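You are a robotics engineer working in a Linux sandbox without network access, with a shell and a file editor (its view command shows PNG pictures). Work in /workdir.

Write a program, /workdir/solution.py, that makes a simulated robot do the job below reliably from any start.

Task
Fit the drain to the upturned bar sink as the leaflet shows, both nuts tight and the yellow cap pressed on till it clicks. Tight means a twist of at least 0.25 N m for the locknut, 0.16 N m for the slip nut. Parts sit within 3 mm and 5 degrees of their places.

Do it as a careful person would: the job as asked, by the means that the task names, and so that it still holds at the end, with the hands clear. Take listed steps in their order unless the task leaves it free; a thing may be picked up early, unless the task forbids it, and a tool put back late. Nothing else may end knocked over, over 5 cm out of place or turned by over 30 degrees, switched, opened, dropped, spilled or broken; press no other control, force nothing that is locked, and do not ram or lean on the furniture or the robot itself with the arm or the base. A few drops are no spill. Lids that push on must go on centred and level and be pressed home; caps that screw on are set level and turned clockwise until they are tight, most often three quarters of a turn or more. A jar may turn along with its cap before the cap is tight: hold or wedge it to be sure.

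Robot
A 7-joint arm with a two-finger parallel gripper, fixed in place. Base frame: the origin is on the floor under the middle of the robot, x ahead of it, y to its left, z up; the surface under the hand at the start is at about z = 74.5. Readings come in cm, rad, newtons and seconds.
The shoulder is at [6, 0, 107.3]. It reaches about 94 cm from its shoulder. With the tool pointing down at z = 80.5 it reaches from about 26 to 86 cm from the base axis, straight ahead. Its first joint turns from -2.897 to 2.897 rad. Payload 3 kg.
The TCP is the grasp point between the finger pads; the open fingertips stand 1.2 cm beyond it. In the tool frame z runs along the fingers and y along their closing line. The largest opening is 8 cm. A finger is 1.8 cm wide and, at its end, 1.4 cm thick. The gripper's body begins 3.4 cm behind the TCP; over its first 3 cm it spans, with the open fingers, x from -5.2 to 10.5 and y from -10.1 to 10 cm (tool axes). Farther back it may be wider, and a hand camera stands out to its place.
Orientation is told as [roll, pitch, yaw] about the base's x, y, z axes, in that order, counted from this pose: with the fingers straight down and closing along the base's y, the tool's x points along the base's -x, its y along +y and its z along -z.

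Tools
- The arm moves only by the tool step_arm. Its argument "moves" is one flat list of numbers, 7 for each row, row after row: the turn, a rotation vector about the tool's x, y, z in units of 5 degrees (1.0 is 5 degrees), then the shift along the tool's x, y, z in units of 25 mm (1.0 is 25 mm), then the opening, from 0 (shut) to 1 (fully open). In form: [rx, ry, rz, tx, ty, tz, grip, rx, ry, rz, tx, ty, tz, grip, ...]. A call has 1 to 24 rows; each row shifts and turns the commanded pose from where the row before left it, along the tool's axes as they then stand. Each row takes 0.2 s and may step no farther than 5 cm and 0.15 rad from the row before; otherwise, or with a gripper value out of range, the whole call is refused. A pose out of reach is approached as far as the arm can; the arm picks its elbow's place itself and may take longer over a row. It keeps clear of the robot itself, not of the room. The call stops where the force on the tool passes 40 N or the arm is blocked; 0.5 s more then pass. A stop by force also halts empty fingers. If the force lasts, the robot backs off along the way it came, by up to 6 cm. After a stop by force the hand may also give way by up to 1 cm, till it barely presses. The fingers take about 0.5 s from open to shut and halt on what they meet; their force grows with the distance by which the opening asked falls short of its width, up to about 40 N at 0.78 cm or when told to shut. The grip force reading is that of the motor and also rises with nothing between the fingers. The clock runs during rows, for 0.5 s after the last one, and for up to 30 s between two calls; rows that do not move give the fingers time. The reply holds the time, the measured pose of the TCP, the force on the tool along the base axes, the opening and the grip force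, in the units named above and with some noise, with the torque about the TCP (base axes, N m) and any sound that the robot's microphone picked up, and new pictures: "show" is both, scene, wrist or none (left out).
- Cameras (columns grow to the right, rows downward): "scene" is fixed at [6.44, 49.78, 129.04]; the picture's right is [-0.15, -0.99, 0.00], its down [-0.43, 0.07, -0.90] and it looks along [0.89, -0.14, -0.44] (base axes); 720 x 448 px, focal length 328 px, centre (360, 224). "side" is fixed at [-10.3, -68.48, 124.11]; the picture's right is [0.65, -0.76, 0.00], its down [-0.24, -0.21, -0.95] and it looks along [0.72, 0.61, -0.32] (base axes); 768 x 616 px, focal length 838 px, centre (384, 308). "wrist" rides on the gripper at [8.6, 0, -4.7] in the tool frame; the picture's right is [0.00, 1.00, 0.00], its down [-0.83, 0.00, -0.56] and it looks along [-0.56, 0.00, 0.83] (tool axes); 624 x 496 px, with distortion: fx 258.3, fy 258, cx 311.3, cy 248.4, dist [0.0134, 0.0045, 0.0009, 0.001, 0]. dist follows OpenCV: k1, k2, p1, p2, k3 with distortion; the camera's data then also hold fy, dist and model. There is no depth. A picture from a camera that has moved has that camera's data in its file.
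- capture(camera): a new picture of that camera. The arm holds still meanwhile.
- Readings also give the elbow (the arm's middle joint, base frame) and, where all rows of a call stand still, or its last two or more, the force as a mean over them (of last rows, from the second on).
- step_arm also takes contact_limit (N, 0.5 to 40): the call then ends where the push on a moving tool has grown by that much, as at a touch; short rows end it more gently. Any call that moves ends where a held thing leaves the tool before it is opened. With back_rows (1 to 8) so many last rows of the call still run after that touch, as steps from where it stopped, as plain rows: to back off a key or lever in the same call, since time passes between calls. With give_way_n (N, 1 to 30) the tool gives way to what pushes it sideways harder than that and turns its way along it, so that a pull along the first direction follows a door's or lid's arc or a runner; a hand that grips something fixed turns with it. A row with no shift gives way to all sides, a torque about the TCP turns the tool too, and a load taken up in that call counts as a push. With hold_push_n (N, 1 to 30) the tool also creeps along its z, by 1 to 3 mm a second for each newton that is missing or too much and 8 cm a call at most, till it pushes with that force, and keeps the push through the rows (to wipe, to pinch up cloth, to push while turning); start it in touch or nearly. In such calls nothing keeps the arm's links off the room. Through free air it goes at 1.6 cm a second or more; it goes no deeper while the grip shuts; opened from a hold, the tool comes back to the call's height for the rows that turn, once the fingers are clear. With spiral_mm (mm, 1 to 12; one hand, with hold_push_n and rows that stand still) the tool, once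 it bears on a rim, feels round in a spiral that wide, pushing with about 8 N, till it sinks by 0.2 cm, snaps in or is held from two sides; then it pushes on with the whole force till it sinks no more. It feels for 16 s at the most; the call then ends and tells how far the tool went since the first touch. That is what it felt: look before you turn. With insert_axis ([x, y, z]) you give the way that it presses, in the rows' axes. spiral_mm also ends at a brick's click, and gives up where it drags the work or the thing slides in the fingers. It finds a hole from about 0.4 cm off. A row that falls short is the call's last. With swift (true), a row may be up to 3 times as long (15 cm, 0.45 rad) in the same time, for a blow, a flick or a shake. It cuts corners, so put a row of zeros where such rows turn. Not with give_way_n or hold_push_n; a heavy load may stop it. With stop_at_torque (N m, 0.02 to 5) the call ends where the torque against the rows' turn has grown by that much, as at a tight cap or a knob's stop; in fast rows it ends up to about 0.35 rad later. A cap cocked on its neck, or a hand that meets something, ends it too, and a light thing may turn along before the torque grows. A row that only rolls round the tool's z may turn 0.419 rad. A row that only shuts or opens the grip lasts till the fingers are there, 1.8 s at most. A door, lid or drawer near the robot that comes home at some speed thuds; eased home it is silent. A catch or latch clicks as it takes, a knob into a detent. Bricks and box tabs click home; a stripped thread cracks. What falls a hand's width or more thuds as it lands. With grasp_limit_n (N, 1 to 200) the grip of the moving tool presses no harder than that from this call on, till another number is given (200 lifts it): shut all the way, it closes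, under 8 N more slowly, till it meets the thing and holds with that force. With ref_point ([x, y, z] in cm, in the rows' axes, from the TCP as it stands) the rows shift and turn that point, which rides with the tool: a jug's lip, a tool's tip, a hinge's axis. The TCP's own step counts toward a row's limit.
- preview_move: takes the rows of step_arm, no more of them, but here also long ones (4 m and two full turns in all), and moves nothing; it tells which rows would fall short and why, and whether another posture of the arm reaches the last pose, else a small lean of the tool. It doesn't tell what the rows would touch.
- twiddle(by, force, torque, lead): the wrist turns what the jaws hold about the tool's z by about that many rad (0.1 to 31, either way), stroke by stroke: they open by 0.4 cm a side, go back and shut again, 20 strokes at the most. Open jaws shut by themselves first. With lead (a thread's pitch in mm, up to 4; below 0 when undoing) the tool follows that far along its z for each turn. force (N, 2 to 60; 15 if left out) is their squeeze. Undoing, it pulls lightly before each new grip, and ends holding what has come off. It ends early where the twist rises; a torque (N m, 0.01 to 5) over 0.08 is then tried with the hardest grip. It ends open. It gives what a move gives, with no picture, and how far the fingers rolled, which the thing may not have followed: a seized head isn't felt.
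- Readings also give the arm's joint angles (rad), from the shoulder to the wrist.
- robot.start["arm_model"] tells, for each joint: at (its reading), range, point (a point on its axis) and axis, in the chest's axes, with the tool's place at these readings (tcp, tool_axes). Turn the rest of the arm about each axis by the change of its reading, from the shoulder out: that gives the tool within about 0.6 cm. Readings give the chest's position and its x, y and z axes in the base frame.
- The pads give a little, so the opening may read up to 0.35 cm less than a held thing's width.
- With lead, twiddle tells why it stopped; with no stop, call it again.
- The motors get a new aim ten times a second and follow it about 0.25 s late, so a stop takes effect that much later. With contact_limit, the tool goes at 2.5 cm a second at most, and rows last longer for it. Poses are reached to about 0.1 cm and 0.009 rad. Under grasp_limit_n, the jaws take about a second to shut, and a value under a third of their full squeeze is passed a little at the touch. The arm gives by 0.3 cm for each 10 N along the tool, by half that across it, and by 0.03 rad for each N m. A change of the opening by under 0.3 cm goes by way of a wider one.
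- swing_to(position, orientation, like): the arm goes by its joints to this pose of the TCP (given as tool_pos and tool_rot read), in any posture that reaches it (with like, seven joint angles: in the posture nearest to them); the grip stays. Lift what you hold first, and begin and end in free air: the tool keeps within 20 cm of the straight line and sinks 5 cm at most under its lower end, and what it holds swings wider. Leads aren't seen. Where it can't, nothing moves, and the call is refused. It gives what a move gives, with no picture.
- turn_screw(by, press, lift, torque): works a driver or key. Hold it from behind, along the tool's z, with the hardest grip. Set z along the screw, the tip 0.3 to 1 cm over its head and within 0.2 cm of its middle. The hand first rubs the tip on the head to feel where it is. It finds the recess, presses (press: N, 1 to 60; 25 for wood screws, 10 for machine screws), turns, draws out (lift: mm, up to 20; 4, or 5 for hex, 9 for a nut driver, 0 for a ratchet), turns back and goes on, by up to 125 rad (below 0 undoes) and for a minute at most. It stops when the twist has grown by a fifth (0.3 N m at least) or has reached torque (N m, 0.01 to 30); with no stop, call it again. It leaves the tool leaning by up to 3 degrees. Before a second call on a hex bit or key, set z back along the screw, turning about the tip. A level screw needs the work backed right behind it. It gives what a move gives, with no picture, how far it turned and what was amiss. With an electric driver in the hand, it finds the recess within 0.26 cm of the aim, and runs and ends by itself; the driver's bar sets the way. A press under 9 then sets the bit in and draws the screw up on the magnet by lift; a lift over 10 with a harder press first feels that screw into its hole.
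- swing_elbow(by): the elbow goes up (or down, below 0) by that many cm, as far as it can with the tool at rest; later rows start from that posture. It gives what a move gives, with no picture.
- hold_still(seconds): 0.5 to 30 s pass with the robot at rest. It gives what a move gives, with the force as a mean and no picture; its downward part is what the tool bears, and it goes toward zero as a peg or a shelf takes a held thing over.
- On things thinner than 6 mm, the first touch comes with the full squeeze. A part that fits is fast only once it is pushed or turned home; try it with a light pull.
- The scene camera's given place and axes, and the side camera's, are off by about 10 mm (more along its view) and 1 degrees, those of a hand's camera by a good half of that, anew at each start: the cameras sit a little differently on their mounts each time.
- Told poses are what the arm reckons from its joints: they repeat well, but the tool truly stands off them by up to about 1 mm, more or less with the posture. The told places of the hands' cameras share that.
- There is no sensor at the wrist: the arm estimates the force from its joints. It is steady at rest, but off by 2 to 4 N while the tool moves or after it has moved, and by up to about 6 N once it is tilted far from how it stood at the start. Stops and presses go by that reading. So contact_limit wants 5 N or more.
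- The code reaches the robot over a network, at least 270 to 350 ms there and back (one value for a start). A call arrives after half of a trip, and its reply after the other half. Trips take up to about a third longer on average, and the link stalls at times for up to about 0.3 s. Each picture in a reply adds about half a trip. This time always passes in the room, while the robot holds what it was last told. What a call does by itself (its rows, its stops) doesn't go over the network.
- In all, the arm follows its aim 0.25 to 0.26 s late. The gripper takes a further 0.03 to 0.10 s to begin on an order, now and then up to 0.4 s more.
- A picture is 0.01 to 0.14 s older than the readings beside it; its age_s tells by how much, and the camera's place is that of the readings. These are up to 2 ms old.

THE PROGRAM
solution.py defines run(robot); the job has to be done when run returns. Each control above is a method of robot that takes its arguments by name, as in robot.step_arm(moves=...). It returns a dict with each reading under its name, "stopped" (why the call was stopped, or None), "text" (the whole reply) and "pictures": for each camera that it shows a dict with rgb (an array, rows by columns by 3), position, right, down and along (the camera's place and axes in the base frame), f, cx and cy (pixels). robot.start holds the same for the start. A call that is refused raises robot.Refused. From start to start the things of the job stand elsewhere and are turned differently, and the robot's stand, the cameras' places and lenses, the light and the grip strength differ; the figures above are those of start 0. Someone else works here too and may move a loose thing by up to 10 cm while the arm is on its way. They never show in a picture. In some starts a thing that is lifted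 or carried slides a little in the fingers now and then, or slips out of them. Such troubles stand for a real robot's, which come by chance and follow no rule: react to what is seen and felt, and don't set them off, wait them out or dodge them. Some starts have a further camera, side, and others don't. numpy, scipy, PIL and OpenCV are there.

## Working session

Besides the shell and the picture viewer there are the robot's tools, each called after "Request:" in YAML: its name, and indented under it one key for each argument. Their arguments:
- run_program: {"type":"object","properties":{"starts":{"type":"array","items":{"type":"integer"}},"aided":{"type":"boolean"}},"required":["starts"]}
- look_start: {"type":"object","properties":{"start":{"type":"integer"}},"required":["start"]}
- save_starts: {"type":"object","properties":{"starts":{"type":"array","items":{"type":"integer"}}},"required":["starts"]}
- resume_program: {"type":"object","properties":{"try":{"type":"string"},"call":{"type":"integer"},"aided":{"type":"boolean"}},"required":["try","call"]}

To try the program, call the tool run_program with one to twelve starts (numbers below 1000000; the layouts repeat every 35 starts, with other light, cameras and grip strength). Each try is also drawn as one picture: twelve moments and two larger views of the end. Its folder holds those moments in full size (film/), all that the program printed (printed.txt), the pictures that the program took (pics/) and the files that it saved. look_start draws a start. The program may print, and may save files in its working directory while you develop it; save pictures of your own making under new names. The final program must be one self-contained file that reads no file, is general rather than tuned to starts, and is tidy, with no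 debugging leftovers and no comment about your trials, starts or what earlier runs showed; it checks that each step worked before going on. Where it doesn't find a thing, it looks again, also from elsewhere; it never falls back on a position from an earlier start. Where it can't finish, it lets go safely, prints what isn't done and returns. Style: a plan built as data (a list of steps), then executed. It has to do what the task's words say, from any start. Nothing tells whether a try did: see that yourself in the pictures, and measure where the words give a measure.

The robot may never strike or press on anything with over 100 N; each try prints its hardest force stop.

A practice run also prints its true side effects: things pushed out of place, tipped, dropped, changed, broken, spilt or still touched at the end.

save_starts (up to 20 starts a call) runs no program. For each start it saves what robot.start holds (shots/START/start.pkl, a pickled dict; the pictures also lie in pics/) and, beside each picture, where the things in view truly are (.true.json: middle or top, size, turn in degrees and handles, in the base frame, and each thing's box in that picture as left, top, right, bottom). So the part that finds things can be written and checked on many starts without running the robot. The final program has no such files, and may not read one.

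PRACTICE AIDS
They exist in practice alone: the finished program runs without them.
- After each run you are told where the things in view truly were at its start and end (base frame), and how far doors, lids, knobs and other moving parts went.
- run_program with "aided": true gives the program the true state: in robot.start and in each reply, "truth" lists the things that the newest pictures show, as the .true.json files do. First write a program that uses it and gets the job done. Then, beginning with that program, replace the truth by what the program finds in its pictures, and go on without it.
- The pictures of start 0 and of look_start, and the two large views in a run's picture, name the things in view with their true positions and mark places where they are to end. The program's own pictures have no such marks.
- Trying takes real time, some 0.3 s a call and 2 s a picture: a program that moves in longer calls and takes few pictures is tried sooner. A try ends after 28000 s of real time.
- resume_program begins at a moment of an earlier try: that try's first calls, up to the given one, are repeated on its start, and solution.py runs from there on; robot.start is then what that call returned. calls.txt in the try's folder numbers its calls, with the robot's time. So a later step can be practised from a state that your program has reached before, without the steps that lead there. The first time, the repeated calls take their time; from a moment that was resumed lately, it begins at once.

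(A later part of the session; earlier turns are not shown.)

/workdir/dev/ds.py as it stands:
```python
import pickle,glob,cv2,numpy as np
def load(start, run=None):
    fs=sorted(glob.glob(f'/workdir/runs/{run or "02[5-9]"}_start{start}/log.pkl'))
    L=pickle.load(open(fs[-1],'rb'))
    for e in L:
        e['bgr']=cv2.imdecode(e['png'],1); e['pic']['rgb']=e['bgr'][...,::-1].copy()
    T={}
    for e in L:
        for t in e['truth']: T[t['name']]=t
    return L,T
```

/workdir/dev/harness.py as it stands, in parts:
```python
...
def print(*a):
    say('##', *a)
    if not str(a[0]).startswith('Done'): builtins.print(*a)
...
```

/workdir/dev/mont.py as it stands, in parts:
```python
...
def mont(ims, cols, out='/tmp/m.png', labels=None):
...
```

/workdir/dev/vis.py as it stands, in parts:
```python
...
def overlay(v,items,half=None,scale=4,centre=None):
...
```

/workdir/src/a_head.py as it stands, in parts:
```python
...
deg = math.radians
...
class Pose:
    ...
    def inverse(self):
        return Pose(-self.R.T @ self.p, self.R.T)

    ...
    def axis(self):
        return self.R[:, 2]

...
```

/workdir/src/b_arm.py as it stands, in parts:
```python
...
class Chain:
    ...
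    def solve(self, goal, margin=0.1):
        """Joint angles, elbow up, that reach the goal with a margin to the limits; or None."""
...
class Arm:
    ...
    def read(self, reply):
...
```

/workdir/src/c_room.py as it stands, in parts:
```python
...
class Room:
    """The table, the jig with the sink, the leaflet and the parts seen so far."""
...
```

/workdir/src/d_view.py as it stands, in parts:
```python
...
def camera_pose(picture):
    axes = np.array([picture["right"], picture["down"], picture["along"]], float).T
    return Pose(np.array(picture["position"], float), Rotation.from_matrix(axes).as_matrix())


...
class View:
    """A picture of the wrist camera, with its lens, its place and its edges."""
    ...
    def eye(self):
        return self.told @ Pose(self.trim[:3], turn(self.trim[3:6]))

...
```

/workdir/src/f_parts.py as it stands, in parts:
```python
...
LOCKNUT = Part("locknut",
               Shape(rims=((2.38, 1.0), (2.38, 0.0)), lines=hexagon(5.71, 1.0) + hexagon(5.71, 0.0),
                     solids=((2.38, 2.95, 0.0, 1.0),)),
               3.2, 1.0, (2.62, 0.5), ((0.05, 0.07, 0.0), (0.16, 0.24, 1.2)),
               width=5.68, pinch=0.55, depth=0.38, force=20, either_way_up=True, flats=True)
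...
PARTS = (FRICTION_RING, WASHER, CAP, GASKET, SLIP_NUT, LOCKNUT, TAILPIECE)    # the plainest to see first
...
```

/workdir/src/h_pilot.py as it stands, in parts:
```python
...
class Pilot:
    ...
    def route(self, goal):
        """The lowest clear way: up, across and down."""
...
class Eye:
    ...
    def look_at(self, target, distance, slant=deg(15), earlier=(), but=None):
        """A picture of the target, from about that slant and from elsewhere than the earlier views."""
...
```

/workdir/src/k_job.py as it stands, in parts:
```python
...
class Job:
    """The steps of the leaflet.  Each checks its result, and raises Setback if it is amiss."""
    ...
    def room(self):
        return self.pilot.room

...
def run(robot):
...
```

Request:
run_program:
  starts: [0,2,4,5]
  aided: true

```text
start 0: the program ran to its end; ended at 572 s after 232 calls; force stops 0; side effects: none; picture: runs/030_start0/film.png
truly, at the start (base frame, cm): rubber gasket middle [59.5, 12.0, 76.6], turned -90.0 degrees; friction ring middle [69.0, 12.0, 76.6], turned -90.0 degrees; flanged washer middle [67.6, -35.8, 76.3], turned 136.0 degrees; tailpiece middle [75.2, -37.3, 79.9], turned 100.0 degrees; locknut middle [46.9, 5.1, 75.0], turned -107.0 degrees; slip nut middle [50.3, -21.1, 75.4], turned -10.0 degrees; test cap middle [59.3, -37.2, 76.5], turned 70.0 degrees
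truly, at the end (base frame, cm): rubber gasket middle [67.1, -6.9, 86.6], turned -91.0 degrees; friction ring middle [67.0, -6.9, 86.9], turned -94.0 degrees; flanged washer middle [67.6, -35.8, 76.3], turned 136.0 degrees; tailpiece middle [75.2, -37.3, 79.9], turned 100.0 degrees; locknut middle [67.0, -7.0, 87.5], turned -115.0 degrees; slip nut middle [50.3, -21.1, 75.4], turned -10.0 degrees; test cap middle [59.3, -37.2, 76.5], turned 70.0 degrees; bar sink middle [67.0, -7.0, 82.9], turned -93.0 degrees; sink jig board middle [67.0, -7.0, 75.7], turned -90.0 degrees
Setback (have the gasket lie flat): the rubber gasket is no longer in its place
Setback (put the locknut on): the arm fell short
Setback (put the locknut on): the arm fell short
Setback (tighten the locknut): the arm fell short
CRASH

start 2: the program ran to its end; ended at 1160 s after 549 calls; force stops 0; side effects: none; picture: runs/030_start2/film.png
truly, at the start (base frame, cm): rubber gasket middle [37.1, 61.2, 76.6], turned -45.0 degrees; friction ring middle [43.8, 67.9, 76.6], turned -45.0 degrees; flanged washer middle [71.6, 42.6, 76.3], turned -10.0 degrees; tailpiece middle [75.2, 35.8, 79.9], turned -45.0 degrees; locknut middle [30.1, 51.8, 75.0], turned 38.0 degrees; slip nut middle [82.9, 31.0, 75.4], turned 138.0 degrees; test cap middle [73.2, 21.6, 75.3], turned 140.0 degrees; bar sink middle [55.9, 53.0, 82.9], turned -45.0 degrees
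truly, at the end (base frame, cm): rubber gasket middle [55.8, 53.0, 86.6], turned -46.0 degrees; flanged washer middle [55.8, 53.0, 90.5], turned -11.0 degrees; tailpiece middle [55.9, 53.1, 94.4], turned -47.0 degrees; locknut middle [55.8, 53.0, 87.5], turned 32.0 degrees; slip nut middle [55.8, 53.0, 89.9], turned 153.0 degrees; test cap middle [55.9, 53.1, 98.2], turned 140.0 degrees; bar sink middle [55.8, 53.0, 82.9], turned -49.0 degrees
Setback (have the slip nut within reach): the slip nut lies where the hand cannot take it
Setback (have the slip nut within reach): the slip nut lies where the hand cannot take it
Setback (have the slip nut within reach): the slip nut lies where the hand cannot take it

start 4: the program ran to its end; ended at 2073 s after 976 calls; force stops 0; side effects: none; picture: runs/030_start4/film.png
truly, at the start (base frame, cm): rubber gasket middle [59.5, 22.0, 76.6], turned -90.0 degrees; friction ring middle [69.0, 22.0, 76.6], turned -90.0 degrees; flanged washer middle [74.7, -20.2, 76.3], turned 165.0 degrees; tailpiece middle [68.3, -30.3, 78.7], turned 147.0 degrees; locknut middle [76.7, 23.5, 76.2], turned -1.0 degrees; slip nut middle [78.8, -28.0, 76.4], turned 165.0 degrees; test cap middle [60.5, -27.0, 76.5], turned 24.0 degrees; bar sink middle [67.0, 3.0, 82.9], turned -90.0 degrees
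truly, at the end (base frame, cm): rubber gasket middle [66.6, 2.5, 86.6], turned -101.0 degrees; friction ring middle [66.7, 2.6, 86.9], turned -91.0 degrees; flanged washer middle [66.7, 2.6, 90.5], turned 157.0 degrees; tailpiece middle [66.8, 2.6, 94.4], turned 139.0 degrees; locknut middle [66.7, 2.6, 87.5], turned -23.0 degrees; slip nut middle [66.7, 2.6, 89.9], turned 115.0 degrees; test cap middle [66.8, 2.6, 98.2], turned 17.0 degrees; bar sink middle [66.7, 2.6, 82.9], turned -105.0 degrees; sink jig board middle [66.7, 2.6, 75.7], turned -103.0 degrees
truly, parts that move: blue mailer right front ear turns from 90 (shut) to 0 (open) degrees: -0 at the start, -0 to -0 on the way, -0 at the end
Could not look at one place: the camera cannot be brought to see the place
Setback (tighten the slip nut): the slip nut is not down and tight

start 5: the program ran to its end; ended at 4756 s after 2062 calls; force stops 0; side effects: none; picture: runs/030_start5/film.png
truly, at the start (base frame, cm): rubber gasket middle [64.5, 27.0, 76.6], turned -90.0 degrees; friction ring middle [74.0, 27.0, 76.6], turned -90.0 degrees; flanged washer middle [81.4, -15.4, 76.3], turned 165.0 degrees; tailpiece middle [58.7, -25.0, 78.7], turned -125.0 degrees; locknut middle [74.5, 38.0, 76.2], turned -106.0 degrees; slip nut middle [54.3, 5.5, 75.4], turned 11.0 degrees; test cap middle [78.8, -23.7, 76.2], turned -131.0 degrees; bar sink middle [72.0, 8.0, 82.9], turned -90.0 degrees
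truly, at the end (base frame, cm): rubber gasket middle [71.3, 10.6, 86.6], turned -138.0 degrees; friction ring middle [71.2, 10.6, 86.9], turned -138.0 degrees; tailpiece middle [71.3, 10.5, 94.4], turned -137.0 degrees; locknut middle [71.3, 10.5, 87.5], turned -160.0 degrees; slip nut middle [71.3, 10.5, 89.9], turned -38.0 degrees; test cap middle [55.9, -12.9, 76.5], turned -161.0 degrees; bar sink middle [71.3, 10.5, 82.9], turned -138.0 degrees
Setback (tighten the slip nut): the slip nut is not down and tight
Setback (tighten the slip nut): the slip nut is not down and tight
Setback (tighten the slip nut): the slip nut is no longer in its place
Setback (tighten the slip nut): the slip nut is not down and tight
Setback (tighten the slip nut): the slip nut is not down and tight
Setback (tighten the slip nut): the slip nut is not down and tight
Setback (tighten the slip nut): the slip nut is not down and tight
Setback (tighten the slip nut): the slip nut is not down and tight
Giving up: the slip nut is not down and tight
Not done: tighten the slip nut; put the cap on; press the cap till it clicks; take the hand clear
```

```bash
cd /workdir; cut -c1-170 runs/030_start0/out.txt | sed -n '12,200p' | grep -v "sink q"
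```

```text
[31] ## Done: have the cap within reach
[36] inspect rubber gasket q 0.82 [59.44, 11.92, 76.59] tilt 0.5 ERR [-0.06, -0.08, -0.01] truetilt 0
[36] take rubber gasket [61.26, 13.75, 77.82] slant 0 shallow True open 1.4 tooltilt 1
[38]   . step_ [61.24, 13.75, 82.77] F [-1.9, 1.9, 2.3] Tz 0.06 w 1.4
[41] recheck q 0.68 [61.32, 13.73, 77.83]
[42]   . step_ [61.32, 13.67, 77.84] F [-1.7, 1.0, 1.9] Tz 0.16 w 1.4 TOUCH
[44]   . step_ [61.32, 13.71, 77.84] F [-2.4, 2.0, 3.4] Tz 0.14 w 0.59
[47] let go rubber gasket foot [56.59, 14.73, 76.38]
[48]   . step_ [58.44, 16.52, 77.76] F [-1.6, -0.1, 0.6] Tz 0.03 w 1.59
[51]   . step_ [58.36, 16.57, 82.69] F [-1.7, 0.9, 0.3] Tz -0.11 w 8.0
[55] inspect rubber gasket q 0.83 [56.59, 14.6, 76.3] tilt 10.2 ERR [-0.01, -0.1, -0.1] truetilt 11
[55] take rubber gasket [55.2, 12.47, 77.08] slant 0 shallow False open 1.4 tooltilt 10
[57]   . step_ [54.61, 13.08, 82.09] F [-3.2, 2.0, 0.6] Tz -0.07 w 1.4
[63] recheck q 0.75 [55.2, 12.49, 77.08]
[64]   . step_ [55.1, 12.58, 77.13] F [-2.7, 0.7, 2.6] Tz -0.06 w 1.39 TOUCH
[65]   . step_ [55.17, 12.57, 77.12] F [-2.9, 1.6, 3.4] Tz -0.1 w 0.56
[68] hold q 0.61 [0.15, -2.6, 0.89] [0.03, 0.03, -1.0] [56.61, 14.6, 80.25] tilt 8.2 ERR [0.01, -0.1, -0.15] truetilt 11
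[70] hold q 0.79 [0.05, -2.61, 0.84] [-0.01, 0.01, -1.0] [66.8, -7.01, 93.33] tilt 2.9 ERR [0.0, -0.11, -0.07] truetilt 3
[70] aim q 0.83 [66.92, -7.04, 90.05]
[76]   . step_ [65.51, -9.31, 91.31] F [-1.7, -0.6, 4.0] Tz -0.08 w 0.56 TOUCH
[76] let go rubber gasket foot [66.84, -7.08, 90.44]
[77]   . step_ [65.51, -9.3, 91.31] F [-0.6, -0.5, 1.0] Tz -0.13 w 1.56
[80]   . step_ [65.63, -9.22, 96.32] F [-1.8, -0.1, -0.3] Tz -0.17 w 7.96
[84] inspect rubber gasket q 0.72 [66.82, -7.05, 87.62] tilt 22.3 ERR [-0.08, -0.05, -0.08] truetilt 22
[84] ## Done: put the rubber gasket on
[87]   . step_ [66.9, -7.1, 94.08] F [-1.2, 0.6, 0.5] Tz -0.17 w 5.04
[96]   . step_ [66.92, -6.99, 88.27] F [-0.8, 1.1, 0.9] Tz -0.12 w 7.96
[101] inspect rubber gasket q 0.52 NONE [66.96, -6.96, 86.73] tilt 10.4 ERR [-0.14, -0.06, 0.13] truetilt 0
[101] ## Setback (have the gasket lie flat): the rubber gasket is no longer in its place
[103]   . step_ [65.16, -11.28, 90.88] F [0.0, 1.1, 1.3] Tz 0.1 w 7.96
[107] inspect rubber gasket q 0.59 [67.02, -6.95, 86.5] tilt 5.3 ERR [-0.08, -0.05, -0.1] truetilt 0
[107] ## Done: put the rubber gasket on
[110]   . step_ [66.94, -7.09, 94.04] F [-1.0, 0.3, 0.8] Tz -0.17 w 5.04
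[116]   . step_ [66.86, -7.01, 87.97] F [-0.2, -0.5, 2.5] Tz 0.08 w 5.04 TOUCH
[119]   . step_ [66.95, -7.08, 88.39] F [-1.8, -0.3, 0.1] Tz 0.02 w 7.96
[125] inspect rubber gasket q 0.62 [66.95, -6.9, 86.58] tilt 0.3 ERR [-0.15, -0.0, -0.02] truetilt 0
[125] ## Done: have the gasket lie flat
[129] inspect friction ring q 0.91 [68.93, 11.93, 76.51] tilt 0.1 ERR [-0.07, -0.07, -0.09] truetilt 0
[129] take friction ring [68.93, 11.93, 77.21] slant 0 shallow False open 8.0 tooltilt 0
[132]   . step_ [68.88, 11.93, 82.21] F [-1.4, 0.3, 1.8] Tz 0.05 w 7.96
[138] recheck q 0.94 [68.95, 11.96, 77.2]
[140]   . step_ [68.99, 11.99, 77.17] F [-2.2, -1.5, 2.1] Tz -0.06 w 5.79
[143] hold q 0.85 [0.03, -0.04, 0.78] [-0.0, 0.01, -1.0] [68.95, 11.92, 80.49] tilt 0.4 ERR [-0.05, 0.02, -0.11] truetilt 0
[145] hold q 0.83 [0.1, -0.05, 0.74] [-0.01, 0.01, -1.0] [67.06, -7.03, 93.23] tilt 0.4 ERR [-0.04, -0.03, -0.07] truetilt 0
[145] aim q 0.95 [66.93, -7.03, 90.03]
[148]   . step_ [66.96, -7.1, 88.23] F [-1.0, 0.8, 1.5] Tz 0.07 w 5.79 TOUCH
[148] let go friction ring foot [66.91, -7.01, 87.49]
[149]   . step_ [66.95, -7.2, 88.26] F [-1.4, 2.5, -0.2] Tz -0.04 w 7.58
[152]   . step_ [66.96, -7.09, 94.11] F [-2.4, 0.6, -0.1] Tz 0.14 w 7.98
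[157] inspect friction ring q 0.66 [66.96, -6.94, 86.81] tilt 0.2 ERR [-0.04, -0.04, -0.09] truetilt 0
[157] ## Done: put the friction ring on
[157] ## Done: have the friction ring lie flat
[160]   . step_ [37.92, 5.73, 80.74] F [-0.3, 1.3, 2.3] Tz 0.01 w 7.98 out of reach, approached as far as the arm can: row 4 (row 4: joint 4, 6 at its end (1 is at the sh
[161]   . swing [37.94, 5.71, 80.74] F [-1.5, 1.1, 2.0] Tz 0.04 w 7.98 out of reach, approached as far as the arm can: row 1
[162]   . step_ [37.94, 5.71, 80.74] F [-1.2, 1.6, 1.9] Tz -0.03 w 7.98 out of reach, approached as far as the arm can: row 3 (row 3: joint 4, 6 at its end (1 is at the s
[163]   . swing [37.94, 5.71, 80.74] F [-1.2, 2.0, 2.1] Tz -0.05 w 7.98 out of reach, approached as far as the arm can: row 1
[164]   . step_ [37.94, 5.71, 80.74] F [-0.8, 2.2, 2.3] Tz -0.1 w 7.98 out of reach, approached as far as the arm can: row 3 (row 3: joint 4, 6 at its end (1 is at the sh
[165]   . swing [37.94, 5.71, 80.74] F [-1.0, 2.3, 2.7] Tz -0.13 w 7.98 out of reach, approached as far as the arm can: row 1
[165] ## Setback (put the locknut on): the arm fell short
[167]   . step_ [37.94, 5.71, 80.74] F [-1.4, 1.2, 2.6] Tz -0.08 w 7.98
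[170]   . step_ [37.75, 5.74, 80.61] F [-0.2, 0.6, 2.2] Tz -0.04 w 7.98 out of reach, approached as far as the arm can: row 4 (row 4: joint 4, 6 at its end (1 is at the s
[171]   . swing [37.76, 5.75, 80.59] F [0.0, -0.7, 2.0] Tz 0.01 w 7.98 out of reach, approached as far as the arm can: row 1
[172]   . step_ [37.76, 5.75, 80.59] F [0.4, 0.0, 1.6] Tz -0.02 w 7.98 out of reach, approached as far as the arm can: row 3 (row 3: joint 4, 6 at its end (1 is at the sh
[173]   . swing [37.76, 5.75, 80.59] F [0.7, 0.4, 2.0] Tz -0.04 w 7.98 out of reach, approached as far as the arm can: row 1
[174]   . step_ [37.76, 5.75, 80.59] F [0.3, 0.5, 1.6] Tz 0.0 w 7.98 out of reach, approached as far as the arm can: row 3 (row 3: joint 4, 6 at its end (1 is at the shou
[175]   . swing [37.76, 5.75, 80.59] F [0.3, 0.2, 2.3] Tz -0.01 w 7.98 out of reach, approached as far as the arm can: row 1
[175] ## Setback (put the locknut on): the arm fell short
[177]   . step_ [37.76, 5.75, 80.59] F [0.3, 0.6, 3.0] Tz -0.04 w 7.98
[181] inspect locknut q 0.80 [46.93, 5.04, 75.02] tilt 0.0 ERR [0.03, -0.06, 0.02] truetilt 0
[181] take locknut [46.93, 5.04, 75.87] slant 0 shallow False open 7.9 tooltilt 0
[183]   . step_ [46.9, 4.98, 80.85] F [-2.6, 1.0, 2.2] Tz 0.13 w 7.98
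[189] recheck q 0.80 [46.91, 5.01, 75.84]
[191]   . step_ [46.89, 4.96, 75.86] F [-1.6, -1.6, 1.1] Tz 0.08 w 5.66
[194] hold q 0.88 [-0.06, -0.05, 1.39] [-0.0, -0.0, -1.0] [46.86, 5.02, 78.98] tilt 0.1 ERR [-0.04, -0.08, -0.02] truetilt 0
[196] hold q 0.81 [-0.02, -0.05, 1.37] [-0.01, -0.0, -1.0] [67.06, -7.21, 93.56] tilt 0.2 ERR [-0.04, -0.11, -0.04] truetilt 0
[196] aim q 0.95 [66.97, -7.01, 90.11]
[199] let go locknut foot [67.01, -7.01, 87.9]
[200]   . step_ [66.96, -7.04, 89.27] F [-0.1, 0.4, 3.3] Tz -0.02 w 7.46
[203]   . step_ [66.93, -7.1, 94.28] F [-2.2, 0.0, 2.3] Tz -0.11 w 7.96
[207] inspect locknut q 0.76 [66.88, -7.01, 88.36] tilt 0.4 ERR [-0.02, -0.01, -0.04] truetilt 0
[207] ## Done: put the locknut on
[210] recheck q 0.93 [66.89, -6.99, 89.31]
[212]   . twidd [66.9, -6.94, 89.13] F [-0.5, 0.3, 2.0] Tz 0.12 w 7.18 fingers rolled: 6.283 strokes: 3
[214]   . twidd [66.88, -6.92, 88.92] F [-0.5, 0.2, 0.6] Tz 0.12 w 7.18 fingers rolled: 6.283 strokes: 3
[216]   . twidd [66.91, -6.94, 88.73] F [-3.8, -1.5, 1.8] Tz 0.06 w 7.18 fingers rolled: 6.283 strokes: 3
[218]   . twidd [66.91, -6.9, 88.64] F [-2.9, 1.8, 2.0] Tz 0.01 w 7.16 fingers rolled: 6.283 strokes: 3
[220]   . twidd [67.0, -6.88, 88.63] F [-1.5, 0.7, 1.5] Tz -0.02 w 7.2 fingers rolled: 0.175 strokes: 2 stopped: the twist at the wrist rose to the torque asked for
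[221]   . step_ [67.0, -6.88, 88.63] F [-1.5, 0.6, 2.0] Tz -0.01 w 8.0
[225]   . step_ [68.58, -17.4, 90.68] F [-0.7, -0.5, 2.4] Tz -0.11 w 8.0 out of reach, approached as far as the arm can: row 9 (row 9: joint 1 at its end (1 is at the sho
[226]   . swing [68.58, -17.41, 90.71] F [-1.5, -1.2, 1.9] Tz -0.21 w 8.0 out of reach, approached as far as the arm can: row 1
[227]   . step_ [68.58, -17.41, 90.7] F [-0.8, -0.9, 1.7] Tz -0.14 w 8.0 out of reach, approached as far as the arm can: row 3 (row 3: joint 1 at its end (1 is at the sho
[228]   . swing [68.57, -17.41, 90.7] F [-1.1, -0.6, 1.4] Tz -0.15 w 8.0 out of reach, approached as far as the arm can: row 1
[229]   . step_ [68.58, -17.41, 90.7] F [-1.5, -0.4, 0.8] Tz -0.19 w 8.0 out of reach, approached as far as the arm can: row 3 (row 3: joint 1 at its end (1 is at the sho
[230]   . swing [68.57, -17.41, 90.7] F [-1.3, -0.9, 1.1] Tz -0.19 w 8.0 out of reach, approached as far as the arm can: row 1
[230] ## Setback (tighten the locknut): the arm fell short
[232]   . step_ [68.58, -17.41, 90.7] F [-0.8, -1.0, 1.0] Tz -0.15 w 8.0
[232] CRASH Traceback (most recent call last):
  File "solution.py", line 1686, in run
    try: _run(Spy(robot))
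         ~~~~^^^^^^^^^^^^
  File "solution.py", line 1608, in run
    action(job, *arguments)
    ~~~~~~^^^^^^^^^^^^^^^^^
  File "solution.py", line 1460, in tighten_locknut
    arm, pose = self.arm, self.scout.sink @ self.scout.fitted[LOCKNUT]
                                            ~~~~~~~~~~~~~~~~~^^^^^^^^^
KeyError: Part(name='locknut', shape=Shape(rims=((2.38, 1.0), (2.38, 0.0)), walls=(), lines=(((3.2966700370727633, 0.0, 1.0), (1.648335018536382, 2.855, 1.0)), ((1.648335

[232] END sim 572 s, cpu 69 s, pics 51
```

```bash
cd /workdir; cut -c1-150 runs/030_start2/out.txt | sed -n '/Done: put the slip nut on/,$p' | awk '{$2="";print}' | tail -n 75
```

```text
[420]  hold_ [55.74, 52.61, 90.38] F [3.1, 3.0, -0.9] Tz 0.17 w 4.76
[421]  hold_ [55.74, 52.61, 90.38] F [3.4, 2.9, -1.0] Tz 0.21 w 4.76
[422]  step_ [55.74, 52.53, 90.44] F [2.2, -0.8, -2.7] Tz 0.2 w 6.56
[427]  step_ [56.27, 52.77, 90.39] F [0.6, -1.4, -0.4] Tz -0.2 w 4.79
[429]  hold_ [55.69, 52.64, 90.34] F [4.5, 3.3, -2.1] Tz 0.28 w 4.79
[430]  hold_ [55.69, 52.64, 90.34] F [4.2, 3.3, -2.6] Tz 0.24 w 4.79
[431]  hold_ [55.69, 52.63, 90.34] F [4.1, 3.9, -3.2] Tz 0.25 w 4.79
[432]  step_ [55.71, 52.5, 90.44] F [1.9, -0.2, -2.8] Tz 0.15 w 6.6
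[435]  step_ [56.24, 52.77, 90.38] F [0.4, -1.6, -2.3] Tz -0.21 w 4.79
[437]  hold_ [55.68, 52.57, 90.34] F [1.5, -1.5, -1.7] Tz 0.28 w 4.79
[438]  hold_ [55.68, 52.57, 90.34] F [3.2, -0.7, -2.7] Tz 0.34 w 4.79
[439]  hold_ [55.68, 52.57, 90.34] F [2.5, -1.9, -1.6] Tz 0.27 w 4.79
[440]  step_ [55.64, 52.61, 90.39] F [2.7, -0.4, -2.0] Tz 0.36 w 6.6
[445]  step_ [56.32, 52.72, 90.43] F [2.0, -0.9, -1.5] Tz 0.05 w 4.76
[447]  hold_ [55.65, 52.51, 90.35] F [-1.6, -0.7, -2.5] Tz 0.41 w 4.76
[448]  hold_ [55.65, 52.51, 90.35] F [-0.9, -0.8, -3.0] Tz 0.46 w 4.76
[449]  hold_ [55.65, 52.51, 90.35] F [-1.6, -0.3, -2.7] Tz 0.58 w 4.76
[450]  step_ [55.57, 52.5, 90.22] F [1.4, 0.1, -2.8] Tz 0.19 w 6.56
[451]  hold_ [55.57, 52.51, 90.22] F [1.0, -0.5, -2.4] Tz 0.17 w 6.56
[452]  hold_ [55.57, 52.51, 90.23] F [1.0, -0.8, -2.4] Tz 0.14 w 6.56
[453]  hold_ [55.57, 52.51, 90.23] F [1.2, -0.4, -2.8] Tz 0.16 w 6.56
[456]  step_ [56.28, 52.65, 90.46] F [1.2, -7.4, -0.9] Tz 0.0 w 4.73
[458]  hold_ [55.67, 52.61, 90.38] F [-0.4, -0.7, -0.7] Tz 0.42 w 4.76
[459]  hold_ [55.67, 52.61, 90.38] F [-0.7, -0.4, -1.8] Tz 0.53 w 4.76
[460]  hold_ [55.67, 52.61, 90.38] F [-1.0, -0.1, -1.8] Tz 0.51 w 4.76
[461]  step_ [55.77, 52.59, 90.37] F [2.6, -0.7, -2.9] Tz 0.29 w 6.56
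[462]  hold_ [55.77, 52.59, 90.37] F [2.0, -0.6, -2.8] Tz 0.22 w 6.56
[463]  hold_ [55.77, 52.59, 90.37] F [2.5, -0.8, -2.7] Tz 0.26 w 6.56
[464]  hold_ [55.77, 52.59, 90.37] F [2.5, -0.6, -2.9] Tz 0.27 w 6.56
[469]  step_ [56.29, 52.71, 90.36] F [0.9, -1.4, -1.2] Tz -0.06 w 4.73
[471]  hold_ [55.68, 52.65, 90.36] F [0.3, -1.8, -3.1] Tz 0.82 w 4.76
[472]  hold_ [55.68, 52.65, 90.36] F [-0.1, -2.1, -2.1] Tz 0.81 w 4.76
[473]  hold_ [55.68, 52.65, 90.36] F [-0.2, -1.6, -1.7] Tz 0.81 w 4.76
[474]  step_ [55.68, 52.61, 90.46] F [2.4, -0.8, -1.2] Tz 0.26 w 6.56
[475]  hold_ [55.69, 52.61, 90.45] F [2.5, -0.7, -0.8] Tz 0.29 w 6.56
[476]  hold_ [55.68, 52.61, 90.45] F [2.7, -1.0, -1.4] Tz 0.31 w 6.56
[477]  hold_ [55.68, 52.61, 90.45] F [2.8, -0.9, -1.5] Tz 0.32 w 6.56
[480]  step_ [56.27, 52.73, 90.35] F [1.8, -0.5, -2.6] Tz 0.05 w 4.73
[482]  hold_ [55.66, 52.6, 90.4] F [0.1, -1.6, -2.9] Tz 0.48 w 4.76
[483]  hold_ [55.66, 52.6, 90.39] F [-0.1, -1.7, -1.5] Tz 0.38 w 4.76
[484]  hold_ [55.66, 52.6, 90.39] F [0.4, 0.1, -2.2] Tz 0.72 w 4.76
[485]  step_ [55.71, 52.6, 90.45] F [2.8, -0.2, -1.8] Tz 0.19 w 6.66
[486]  hold_ [55.71, 52.6, 90.44] F [2.6, -0.3, -2.5] Tz 0.19 w 6.66
[487]  hold_ [55.71, 52.6, 90.45] F [2.8, 0.0, -2.1] Tz 0.18 w 6.66
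[488]  hold_ [55.71, 52.6, 90.45] F [2.5, 0.1, -1.7] Tz 0.18 w 6.66
[490]  step_ [56.28, 52.71, 90.39] F [1.1, -0.6, -1.0] Tz -0.05 w 6.66
[492]  step_ [61.38, 48.55, 92.77] F [0.8, -1.4, -0.7] Tz -0.03 w 7.99
[496]  q 0.97 [55.84, 53.02, 86.02] [55.8, 53.0]
[496]  slip nut q 0.86 [55.81, 53.02, 89.83] tilt 0.3 ERR [0.01, 0.02, -0.07] truetilt 0
[496]  Done: tighten the slip nut
[500]  yellow cap q 0.91 [73.2, 21.59, 75.35] tilt 0.0 ERR [0.0, -0.01, 0.05] truetilt 0
[500]  yellow cap [73.2, 21.59, 76.0] slant 0 shallow False open 6.0 tooltilt 0
[502]  step_ [73.13, 21.61, 81.01] F [0.0, -1.1, -1.0] Tz 0.07 w 5.98
[508]  q 0.93 [73.23, 21.56, 75.99]
[510]  step_ [73.23, 21.58, 75.98] F [0.9, -0.9, -0.7] Tz -0.14 w 3.77
[513]  q 0.89 [-0.07, 0.01, 1.49] [-0.0, 0.0, -1.0] [73.2, 21.63, 79.37] tilt 0.2 ERR [0.0, 0.03, -0.03] truetilt 0
[515]  q 0.86 [-0.07, 0.0, 1.5] [0.0, 0.0, -1.0] [56.07, 53.0, 102.58] tilt 0.3 ERR [0.07, -0.0, -0.02] truetilt 0
[515]  q 0.96 [55.86, 53.01, 86.06] [55.8, 53.0]
[515]  q 0.53 [55.94, 53.06, 98.64]
[521]  step_ [55.91, 53.02, 98.92] F [-0.8, -1.1, 0.2] Tz -0.1 w 3.77 TOUCH
[521]  go yellow cap foot [55.87, 53.09, 97.42]
[522]  step_ [55.91, 53.02, 98.92] F [-0.2, -1.1, -0.8] Tz -0.11 w 5.58
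[525]  step_ [55.92, 53.0, 103.86] F [0.7, 0.3, -0.5] Tz -0.1 w 7.99
[529]  q 0.97 [55.82, 52.96, 86.04] [55.8, 53.0]
[529]  yellow cap q 0.93 [55.96, 53.06, 98.25] tilt 0.5 ERR [0.06, 0.06, -0.05] truetilt 0
[529]  Done: put the cap on
[531]  q 0.97 [55.83, 52.99, 86.05] [55.8, 53.0]
[532]  step_ [55.84, 52.91, 103.13] F [0.2, -1.5, -0.8] Tz -0.07 w 0.0
[542]  step_ [55.98, 53.14, 100.25] F [-0.3, -0.6, 8.6] Tz -0.13 w 0.0 heard: snap
[544]  step_ [55.99, 53.01, 103.61] F [0.5, -0.6, -0.7] Tz -0.13 w 7.99
[548]  q 0.95 [55.89, 53.0, 86.07] [55.8, 53.0]
[548]  yellow cap q 0.93 [55.93, 53.08, 98.11] tilt 0.3 ERR [0.03, -0.02, -0.09] truetilt 0
[548]  Done: press the cap till it clicks
[549]  Done: take the hand clear
[549]  sim 1159 s, cpu 109 s, pics 85
```

```bash
cd /workdir; cat > /tmp/st.py <<'E'
import re,sys
for s in sys.argv[1:]:
    t=open(f'/workdir/runs/{s}/out.txt').read(); t=t[t.index('Done: put the slip nut on'):]
    out=[];cur=''
    for l in t.split('\n'):
        m=re.search(r'\. (step_|hold_).* Tz (\S+) w (\S+)',l)
        if m:
            k,T,w=m[1],float(m[2]),float(m[3])
            if k=='step_' and w<5.3: out.append(cur); cur=f'{T:+.1f}:'
            elif k=='step_': cur+=f' o{T:+.1f}'
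            else: cur+=f' {T:.1f}'
        elif '##' in l or 'inspect' in l or 'sink q' in l: out.append(cur); cur=''; out.append('\n'+l[:110]+'\n')
    print(s,' | '.join(out)[:5200])
E
python3 /tmp/st.py 030_start2 030_start4 030_start5; sed -n 155,168p runs/030_start0/calls.txt | cut -c1-250; ls runs/030_start0
```

```text
030_start2  o-0.1 | -0.0: 0.4 0.4 0.4 o+0.3 0.3 0.3 0.3 | -0.0: o+0.2 | -0.2: 0.2 0.2 0.2 o+0.1 | -0.1: 0.4 0.4 0.4 o+0.3 0.3 0.4 0.3 | -0.2: 0.5 0.5 0.5 o+0.3 0.4 0.4 0.4 | +0.0: 0.2 0.2 0.2 o+0.3 | -0.0: 0.3 0.3 0.2 o+0.3 | -0.1: o+0.2 | -0.0: 0.2 0.2 0.2 o+0.3 | -0.1: 0.2 0.2 0.2 o+0.3 | -0.1: 0.3 0.3 0.2 o+0.1 | -0.0: 0.3 0.3 0.3 o+0.3 | +0.0: 0.2 0.2 0.2 o+0.2 | -0.2: 0.3 0.2 0.2 o+0.1 | -0.2: 0.3 0.3 0.3 o+0.4 | +0.1: 0.4 0.5 0.6 o+0.2 0.2 0.1 0.2 | +0.0: 0.4 0.5 0.5 o+0.3 0.2 0.3 0.3 | -0.1: 0.8 0.8 0.8 o+0.3 0.3 0.3 0.3 | +0.1: 0.5 0.4 0.7 o+0.2 0.2 0.2 0.2 o-0.1 o-0.0 | 
[496] sink q 0.97 [55.84, 53.02, 86.02] [55.8, 53.0]
 |  | 
[496] inspect slip nut q 0.86 [55.81, 53.02, 89.83] tilt 0.3 ERR [0.01, 0.02, -0.07] truetilt 0
 |  | 
[496] ## Done: tighten the slip nut
 |  | 
[500] inspect yellow cap q 0.91 [73.2, 21.59, 75.35] tilt 0.0 ERR [0.0, -0.01, 0.05] truetilt 0
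 |  o+0.1 | -0.1: | 
[515] sink q 0.96 [55.86, 53.01, 86.06] [55.8, 53.0]
 |  | -0.1: o-0.1 o-0.1 | 
[529] sink q 0.97 [55.82, 52.96, 86.04] [55.8, 53.0]
 |  | 
[529] inspect yellow cap q 0.93 [55.96, 53.06, 98.25] tilt 0.5 ERR [0.06, 0.06, -0.05] truetilt 0
 |  | 
[529] ## Done: put the cap on
 |  | 
[531] sink q 0.97 [55.83, 52.99, 86.05] [55.8, 53.0]
 |  | -0.1: | -0.1: o-0.1 | 
[548] sink q 0.95 [55.89, 53.0, 86.07] [55.8, 53.0]
 |  | 
[548] inspect yellow cap q 0.93 [55.93, 53.08, 98.11] tilt 0.3 ERR [0.03, -0.02, -0.09] truetilt 0
 |  | 
[548] ## Done: press the cap till it clicks
 |  | 
[549] ## Done: take the hand clear

030_start4  o+0.1 | +0.1: 0.2 0.2 0.2 o+0.1 | -0.2: 0.3 0.2 0.2 o+0.2 | -0.0: 0.4 0.4 0.4 o+0.3 0.3 0.3 0.3 | -0.2: 0.2 0.2 0.2 o+0.2 | -0.1: 0.3 0.3 0.2 o+0.0 | -0.2: 0.2 0.2 0.2 o+0.2 | +0.0: o+0.2 | -0.1: o+0.3 | -0.1: o+0.2 | +0.1: o+0.0 | -0.1: o+0.1 | +0.1: o+0.2 | -0.1: 0.1 0.1 0.1 o+0.2 | -0.0: 0.5 0.3 0.3 o+0.2 | -0.1: 0.4 0.0 0.2 o+0.3 | -0.1: 0.3 0.5 0.4 o+0.4 0.3 0.3 0.2 | +0.1: 0.3 0.2 0.4 o+0.1 | +0.2: 0.5 0.5 0.5 o+0.1 0.1 0.1 0.1 | -0.0: o+0.2 | -0.1: 0.2 0.6 0.3 o+0.1 0.1 0.1 0.2 | +0.0: 0.2 0.2 0.3 o+0.2 | -0.1: 0.3 0.2 0.2 o+0.1 | +0.0: o+0.1 | +0.0: 0.3 0.2 0.2 o+0.2 | +0.1: 0.2 0.2 0.2 o+0.3 | +0.3: o+0.1 | -0.0: 0.2 0.3 0.5 o+0.2 0.3 0.2 0.2 | +0.3: 0.1 0.1 0.1 o+0.0 | +0.0: 0.4 0.3 0.3 o+0.3 | -0.1: 0.1 0.1 0.1 o+0.2 | -0.1: 0.2 0.1 0.1 o+0.1 | +0.0: o+0.2 | -0.0: o+0.2 | +0.1: 0.6 0.6 0.4 o+0.1 0.2 0.2 0.2 | +0.1: 0.5 0.4 0.3 o+0.2 0.2 0.2 0.2 | -0.3: 0.4 0.4 0.3 o-0.0 0.1 0.0 0.1 o-0.1 o+0.1 | 
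[684] sink q 0.97 [66.8, 2.75, 86.04] [66.8, 2.8]
 |  | 
[684] inspect slip nut q 0.77 [66.81, 2.74, 89.85] tilt 0.8 ERR [0.01, -0.06, -0.05] truetilt 0
 |  | 
[684] ## Setback (tighten the slip nut): the slip nut is not down and tight
 |  o+0.1 o-0.1 | +0.2: 0.0 0.2 0.2 o+0.1 | +0.1: 0.5 0.1 0.3 o+0.2 | +0.2: 0.1 0.1 0.1 o+0.2 | +0.1: o-0.1 | +0.1: 0.2 0.2 0.2 o-0.0 | -0.0: o-0.1 | +0.0: o+0.1 | +0.1: 0.3 0.3 0.2 o+0.1 | -0.1: 0.1 0.1 0.0 o-0.1 | +0.1: 0.3 0.3 0.1 o+0.1 | +0.1: 0.2 0.1 0.1 o+0.0 | +0.1: 0.2 0.3 0.4 o+0.2 | -0.1: 0.4 0.3 0.2 o+0.1 | +0.1: 0.3 0.3 0.3 o+0.2 | +0.0: 0.5 0.3 0.3 o+0.3 | -0.1: 0.2 0.4 0.4 o+0.2 | +0.0: 0.2 0.2 0.2 o+0.0 | +0.2: 0.2 0.1 0.1 o+0.0 | -0.1: 0.4 0.2 0.2 o+0.1 | -0.0: 0.4 0.4 0.2 o+0.3 | -0.1: 0.2 0.3 0.3 o+0.0 | -0.2: 0.3 0.2 0.3 o+0.3 | -0.1: 0.3 0.4 0.3 o+0.1 | +0.0: 0.4 0.4 0.4 o+0.1 0.2 0.2 0.1 | -0.2: 0.1 0.2 0.3 o+0.2 | +0.1: 0.5 0.5 0.5 o+0.2 0.2 0.1 0.1 | -0.1: 0.5 0.2 0.4 o+0.2 0.1 0.1 0.1 o+0.0 o+0.1 | 
[921] sink q 0.93 [66.69, 2.54, 86.07] [66.7, 2.6]
 |  | 
[921] inspect slip nut q 0.88 [66.65, 2.54, 89.86] tilt 1.0 ERR [-0.05, -0.06, -0.04] truetilt 0
 |  | 
[921] ## Done: tighten the slip nut
 |  | 
[923] inspect yellow cap q 0.09 NONE [60.14, -26.96, 76.46] tilt 8.5 ERR [4.64, -1.16, -0.04] truetilt 0
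 |  | 
[931] inspect yellow cap q 0.92 [55.51, -25.79, 76.54] tilt 0.0 ERR [0.01, 0.01, 0.04] truetilt 0
 |  o+0.2 | +0.1: | 
[946] sink q 0.97 [66.68, 2.55, 86.1] [66.7, 2.6]
 |  | +0.1: o+0.1 o-0.1 | 
[960] sink q 0.94 [66.7, 2.55, 86.06] [66.7, 2.6]
 |  | 
[960] inspect yellow cap q 0.93 [66.76, 2.55, 98.28] tilt 0.3 ERR [-0.04, -0.05, -0.02] truetilt 0
 |  | 
[960] ## Done: put the cap on
 |  | 
[962] sink q 0.89 [66.71, 2.57, 86.02] [66.7, 2.6]
 |  | +0.2: | +0.2: o+0.1 | 
[975] sink q 0.96 [66.68, 2.55, 86.08] [66.7, 2.6]
 |  | 
[975] inspect yellow cap q 0.93 [66.78, 2.58, 98.15] tilt 0.3 ERR [-0.02, -0.02, -0.05] truetilt 0
 |  | 
[975] ## Done: press the cap till it clicks
 |  | 
[976] ## Done: take the hand clear

030_start5  o-0.1 | -0.1: o+0.0 | -0.1: o-0.1 | +0.0: o-0.1 | -0.4: o-0.1 | -0.2: o-0.3 | -0.4: o-0.0 | -0.3: o-0.2 | +0.0: o-0.0 | +0.1: o+0.0 | -0.2: o+0.0 | -0.3: o-0.0 | -0.2: o-0.2 | -0.2: o-0.1 | +0.0: -0.1 0.2 0.2 o-0.1 | -0.1: o+0.1 | -0.1: o-0.2 | -0.2: 0.2 0.2 0.3 o-0.1 | -0.1: o-0.1 | -0.1: -0.0 0.2 0.1 o-0.3 | -0.1: 0.0 -0.0 0.2 o+0.0 | -0.2: o-0.2 | -0.2: o-0.2 | +0.1: o-0.4 | -0.1: 0.1 -0.0 -0.0 o+0.0 | -0.0: 0.1 0.0 -0.1 o+0.0 | -0.1: -0.0 0.1 0.1 o-0.3 | -0.4: 0.2 0.1 0.0 o-0.0 | -0.2: 0.2 0.1 0.2 o-0.0 | -0.1: 0.2 0.1 0.2 o-0.1 | +0.0: 0.3 0.2 0.1 o-0.1 | -0.2: 0.5 0.1 0.4 o+0.1 | -0.2: 0.3 0.1 0.1 o-0.1 | -0.3: 0.2 0.1 0.2 o-0.0 | -0.1: 0.3 0.5 0.5 o+0.0 0.1 0.1 0.0 | -0.3: 0.2 0.2 0.2 o+0.0 | -0.2: o-0.0 o-0.3 o-0.3 | 
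[545] sink q 0.92 [72.04, 7.95, 86.06] [72.0, 7.9]
 |  | 
[545] inspect slip nut q 0.84 [71.99, 7.95, 89.88] tilt 0.5 ERR [-0.01, 0.05, -0.02] truetilt 0
 |  | 
[545] ## Setback (tighten the slip nut): the slip nut is not down and tight
 |  o+0.1 o-0.2 | -0.1: 0.2 0.3 0.2 o-0.1 | -0.3: 0.4 0.3 0.2 o-0.1 | -0.2: 0.1 0.0 -0.0 o-0.0 | -0.2: 0.3 0.5 -0.2 o-0.1 | -0.1: 0.5 0.2 0.1 o-0.1 | -0.1: o-0.3 | -0.0: 0.1 0.3 0.1 o-0.2 | -0.2: 0.3 0.5 0.1 o-0.0 | -0.1: 0.1 0.1 0.1 o-0.0 | -0.1: 0.2 0.3 0.5 o-0.3 -0.3 -0.2 -0.3 | -0.2: 0.1 -0.1 0.2 o-0.2 | -0.1: o-0.2 | -0.3: 0.1 0.2 0.2 o-0.0 | -0.2: 0.2 0.2 0.2 o-0.1 | -0.1: o-0.2 | -0.2: o-0.2 | -0.3: o-0.3 | -0.2: o-0.1 | -0.4: o-0.0 | -0.1: o-0.2 | -0.0: o+0.0 | -0.4: o-0.0 | +0.2: o-0.1 | +0.0: o-0.1 | -0.1: 0.2 0.1 -0.1 o-0.0 | +0.0: o+0.0 | -0.2: o-0.2 | -0.4: o-0.3 o-0.2 | 
[759] sink q 0.92 [71.47, 10.33, 86.05] [71.5, 10.3]
 |  | 
[759] inspect slip nut q 0.84 [71.45, 10.32, 89.81] tilt 0.8 ERR [-0.05, 0.02, -0.09] truetilt 0
 |  | 
[759] ## Setback (tighten the slip nut): the slip nut is not down and tight
 |  o+0.1 o+0.2 | -0.0: o-0.7 | +0.0: o-0.5 | +0.1: o-0.5 | -0.2: o-0.6 | +0.0: o-0.7 | -0.1: o-0.6 | -0.1: o-0.3 | -0.1: o-0.6 | +0.1: o-0.7 | -0.1: o-0.6 | +0.2: o-0.7 | -0.0: o-0.5 | +0.1: -0.1 -0.5 0.0 o-0.6 | +0.1: o-0.6 | +0.1: o-0.6 | +0.0: o-0.5 | -0.1: o-0.3 | -0.2: o-0.5 | -0.0: o-0.4 | +0.1: o-0.5 | +0.2: o-0.5 | -0.0: o-0.4 | +0.0: o-0.5 | +0.1: o-0.6 | -0.0: o-0.6 | -0.3: o-0.6 | -0.1: o-0.5 | -0.1: o-0.7 | -0.1: o-0.5 | -0.1: o-0.6 | +0.1: o-0.5 | +0.1: o-0.6 | -0.0: o-0.6 | -0.1: o-0.6 | -0.0: o-0.6 | +0.0: o-0.4 o+0.2 o+0.1 | 
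[979] inspect slip nut q 0.78 [71.2, 10.48, 89.83] tilt 1.1 ERR [-0.1, -0.02, -0.07] truetilt 0
 |  | 
[979] ## Setback (tighten the slip nut): the slip nut is no longer in its place
 |  o-0.3 | 
[985] inspect slip nut q 0.54 [71.24, 10.48, 89.93] tilt 0.5 ERR [-0.06, -0.02, 0.03] truetilt 0
 |  | 
[985] ## Done: put the slip nut on
 |  o+0.1 | +0.0: o-0.4 | -0.1: o-0.6 | +0.1: o-0.5 | -0.1: o-0.5 | -0.1: o-0.8 | -0.1: o-0.3 | -0.0: o-0.7 | +0.1: o-0.6 | -0.2: o-0.3 | +0.1: o-0.6 | +0.0: o-0.5 | +0.1: o-0.8 | +0.2: o-0.7 | +0.1: o-0.6 | -0.1: o-0.6 | +0.2: o-0.7 | -0.2: o-0.6 | -0.1: o-0.5 | +0.2: o-0.5 | +0.2: o-0.7 | +0.1: o-0.8 | -0.2: o-0.8 | -0.0: o-0.7 | +0.1: o-0.5 | +0.0: o-0.7 | -0.0: o-0.6 | +0.3: o-0.6 | +0.1: o-0.6 | +0.1: o-0.7 | -0.0: o-0.5 | -0.0: o-0.5 | +0.1: o-0.6 | -0.1: o-0.7 | +0.0: o-0.5 | +0.0: o-0.6 | +0.0: o-0.5 o-0.1 o-0.1 | 
[1200] inspect slip nut q 0.53 [71.31, 10.47, 90.04] tilt 1.7 ERR [0.01, -0.03, 0.14] truetilt 0
 |  | 
[1200] ## Setback (tighten the slip nut): the slip nut is not down and tight
 |  o-0.1 o+0.0 | -0.1: o-0.8 | -0.1: o-0.5 | +0.0: o-0.5 | +0.1: o-0.7 | -0.0: o-0.7 | -0.0: o-0.6 | +0.1: o-0.6 | -0.1: o-0.3 | +0.1: o-0.5 | +0.1: o-0.6 | -0.1: o-0.5 | +0.0: o-0.4 | +0.1: o-0.7 | -0.1: o-0.5 | -0.0: o-0.6 | -0.1: o-0.6 | +0.0: o-0.5 | +0.3: o-0.6 | -0.1: o-0.3 | +0.1: o-0.6 | +0.2: o-0.5 | +0.1: o-0.6 | -0.2: o-0.7 | +0.1: o-0.6 | -0.2: o-0.8 | +0.1: o-0.5 | +0.1: o-0.6 | -0.1: o-0.6 | -0.1: o-0.4 | +0.3: o-0.7 | -0.0: o-0.6 | +0.2: o-0.6 | +0.0: o-0.7 | +0.1: o-0.4 | +0.1: o-0.5 | +0.1: o-0.8 o+0.0 o+0.0 | 
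[1409] inspect slip nut q 0.52 [71.32, 10.46, 89.92] tilt 1.3 ERR [0.02, 0.06, 0.02] truetilt 0
 |  | 
[1409] ## Setback (tighten the slip nut): the slip nut is not down and tight
 |  o-0.1 o+0.1 | -0.1: o-0.5 | +0.1: o-0.5 | -0.0: o-0.4 | -0.0: o-0.5 | -0.0: o-0.6 | -0.0: o-0.7 | +0.1: o-0.6 | +0.3: o-0.6 | +0.1: o-0.4 | +0.2: o-0.5 | +0.1: o-0.5 | +0.0: o-0.6 | +0.1: o-0.6 | +0.1: o-0.6 | -0.0: o-0.5 | -0.1: o-0.7 | +0.1: o-0.3 | +0.1: o-0.5 | +0.0: o-0.6 | +0.1: o-0.7 | +0.1: o-0.6 | +0.1: o-0.5 | +0.0: o-0.6 | +0.0: o-0.8 | +0.1: o-0.6 | -0.1: o-0.6 | +0.3: o-0.4 | -0.3: o-0.4 | -0.0: o-0.5 | -0.2: o-0.6 | -0.1: o-0.5 | -0.1: o-0.6 | -0.1: o-0.6 | +0.2: o-0.5 | +0.0: o-0.5 | +0.1: o-0.3 o-0.0 o+0.0 | 
[1623] inspect slip nut q 0.55 [71.35, 10.43, 89.95] tilt 1.3 ERR [0.05, 0.03, 0.05] truetilt 0
 |  | 
[1623] ## Setback (tighten the slip nut): the slip nut is not down and tight
 |  o-0.0 o-0.1 | +0.2: o-0.5 | +0.1: o-0.6 | +0.1: o-0.7 | -0.1: o-0.6 | -0.1: o-0.3 | -0.0: o-0.6 | -0.0: o-0.5 | +0.1: o-0.6 | +0.1: o-0.6 | -0.1: o-0.6 | +0.1: o-0.4 | +0.5: o-0.6 | -0.1: o-0.4 | +0.1: o-0.6 | -0.1: o-0.4 | -0.1: o-0.6 | -0.0: o-0.4 | -0.1: o-0.3 | +0.0: o-0.5 | +0.1: o-0.6 | +0.0: o-0.4 | +0.1: o-0.6 | -0.0: o-0.4 | +0.1: o-0.6 | +0.2: o-0.4 | -0
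155 330.8 s step_arm
156 334.8 s step_arm
157 335.1 s capture
158 341.1 s step_arm
159 341.5 s capture
160 344.4 s step_arm
161 345.7 s swing_elbow
162 347.1 s step_arm
163 348.3 s swing_elbow
164 349.8 s step_arm
165 351.1 s swing_elbow
166 352.7 s step_arm
167 353.8 s step_arm
168 356.1 s step_arm
calls.txt
film
film.png
log.pkl
out.txt
pics
printed.txt
solution.py
```

```bash
cd /workdir
cat > dev/state.py <<'E'
# offline: rebuild a Job from a logged view
exec(open('/workdir/dev/vis.py').read())
BY={p.name:p for p in PARTS}
class R: pass
def job_at(run,call):
    L=pickle.load(open(f'/workdir/runs/{run}/log.pkl','rb')); e=[e for e in L if e['call']<=call][-1]
    r=R(); r.start=pickle.load(open(f"/workdir/shots/{int(run.split('start')[1])%35}/start.pkl",'rb')); job=Job(r)
    job.eye.mount=Pose(*e['tool']).inverse@camera_pose(e['pic'])
    job.pilot.room=Room(Pose(*e['jig'])); job.scout.sink=Pose(*e['sink']); job.room.stack=e['stack']; job.eye.trim[:]=e['trim']
    job.room.parts={BY[k]:Pose(*v) for k,v in e['parts'].items()}; job.scout.fitted={BY[k]:Pose(*v) for k,v in e['fitted'].items()}
    job.arm.pose=Pose(*e['tool']); job.arm.width=e['width']; job.arm.held=BY.get(e['held']); job.arm.hold=e['hold'] and Pose(*e['hold'])
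    return job,L
def view_of(e,job):
    return View({**e['pic'],'rgb':cv2.imdecode(e['png'],1)[...,::-1]},Pose(*e['tool']),e['width'],e['trim'],job.room)
E
cat > /tmp/s.py <<'E'
exec(open('/workdir/dev/state.py').read())
job,L=job_at('030_start0',159); v=view_of([e for e in L if e['call']==159][0],job)
def tr(tool):
    print('goal',tool.p.round(1),tool.axis.round(2),job.arm.chain.solve(tool,.15).round(2))
    for p in job.pilot.route(tool): print(p.p.round(1),np.round(job.arm.chain.solve(p,0),2))
    raise SystemExit
job.pilot.travel=tr
g=job.room.parts[LOCKNUT]; job.eye.look_at(g(LOCKNUT.middle),15.5,deg(15),[v],but=LOCKNUT)
E
python3 /tmp/s.py; cat runs/030_start0/printed.txt | head; grep -c . runs/030_start*/calls.txt; grep -h "out of reach" runs/030_start[245]/out.txt | cut -c1-200 | head
```

```text
goal [36.1  6.4 80.5] [ 0.55 -0.08 -0.83] [ 0.22  0.06 -0.01  2.87 -2.63  0.41 -0.18]
[44.5  5.2 82.7] [-0.02  0.16 -0.06  2.68 -1.62  0.01 -1.46]
[44.5  5.2 82.7] [-0.02  0.16 -0.06  2.68 -1.62  0.01 -1.46]
[40.3  5.7 81.3] [ 0.01  0.13 -0.01  2.74 -1.92  0.13 -1.09]
[37.   5.7 80.4] [ 0.13  0.09 -0.01  2.82 -2.32  0.28 -0.58]
[36.2  6.2 80.4] [ 0.21  0.07 -0.01  2.87 -2.59  0.39 -0.23]
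[36.1  6.4 80.5] [ 0.22  0.06 -0.01  2.87 -2.63  0.41 -0.18]
[36.1  6.4 80.5] [ 0.22  0.06 -0.01  2.87 -2.63  0.41 -0.18]
[36.1  6.4 80.5] [ 0.22  0.06 -0.01  2.87 -2.63  0.41 -0.18]
Setback (have the gasket lie flat): the rubber gasket is no longer in its place
Setback (put the locknut on): the arm fell short
Setback (put the locknut on): the arm fell short
Setback (tighten the locknut): the arm fell short
CRASH
runs/030_start0/calls.txt:232
runs/030_start2/calls.txt:549
runs/030_start4/calls.txt:976
runs/030_start5/calls.txt:2062
```

```bash
cd /workdir; cat > /tmp/s.py <<'E'
exec(open('/workdir/dev/state.py').read())
ims=[]
for run in ('030_start0','030_start4','030_start5'):
  job,L=job_at(run,100)
  for e in [e for e in L if 'inspect' in e['tag'] and 'rubber gasket' in e['parts'] and e['parts']['rubber gasket'][0][2]>85][:4]:
    v=view_of(e,job); t=[t for t in e['truth'] if t['name']=='rubber gasket'][0]
    c=np.array(t['centre']); ims.append(overlay(v,[],half=70,scale=2.5,centre=c+Z*.5))
mont(ims,4)
E
python3 /tmp/s.py
```

```text
(no output)
```

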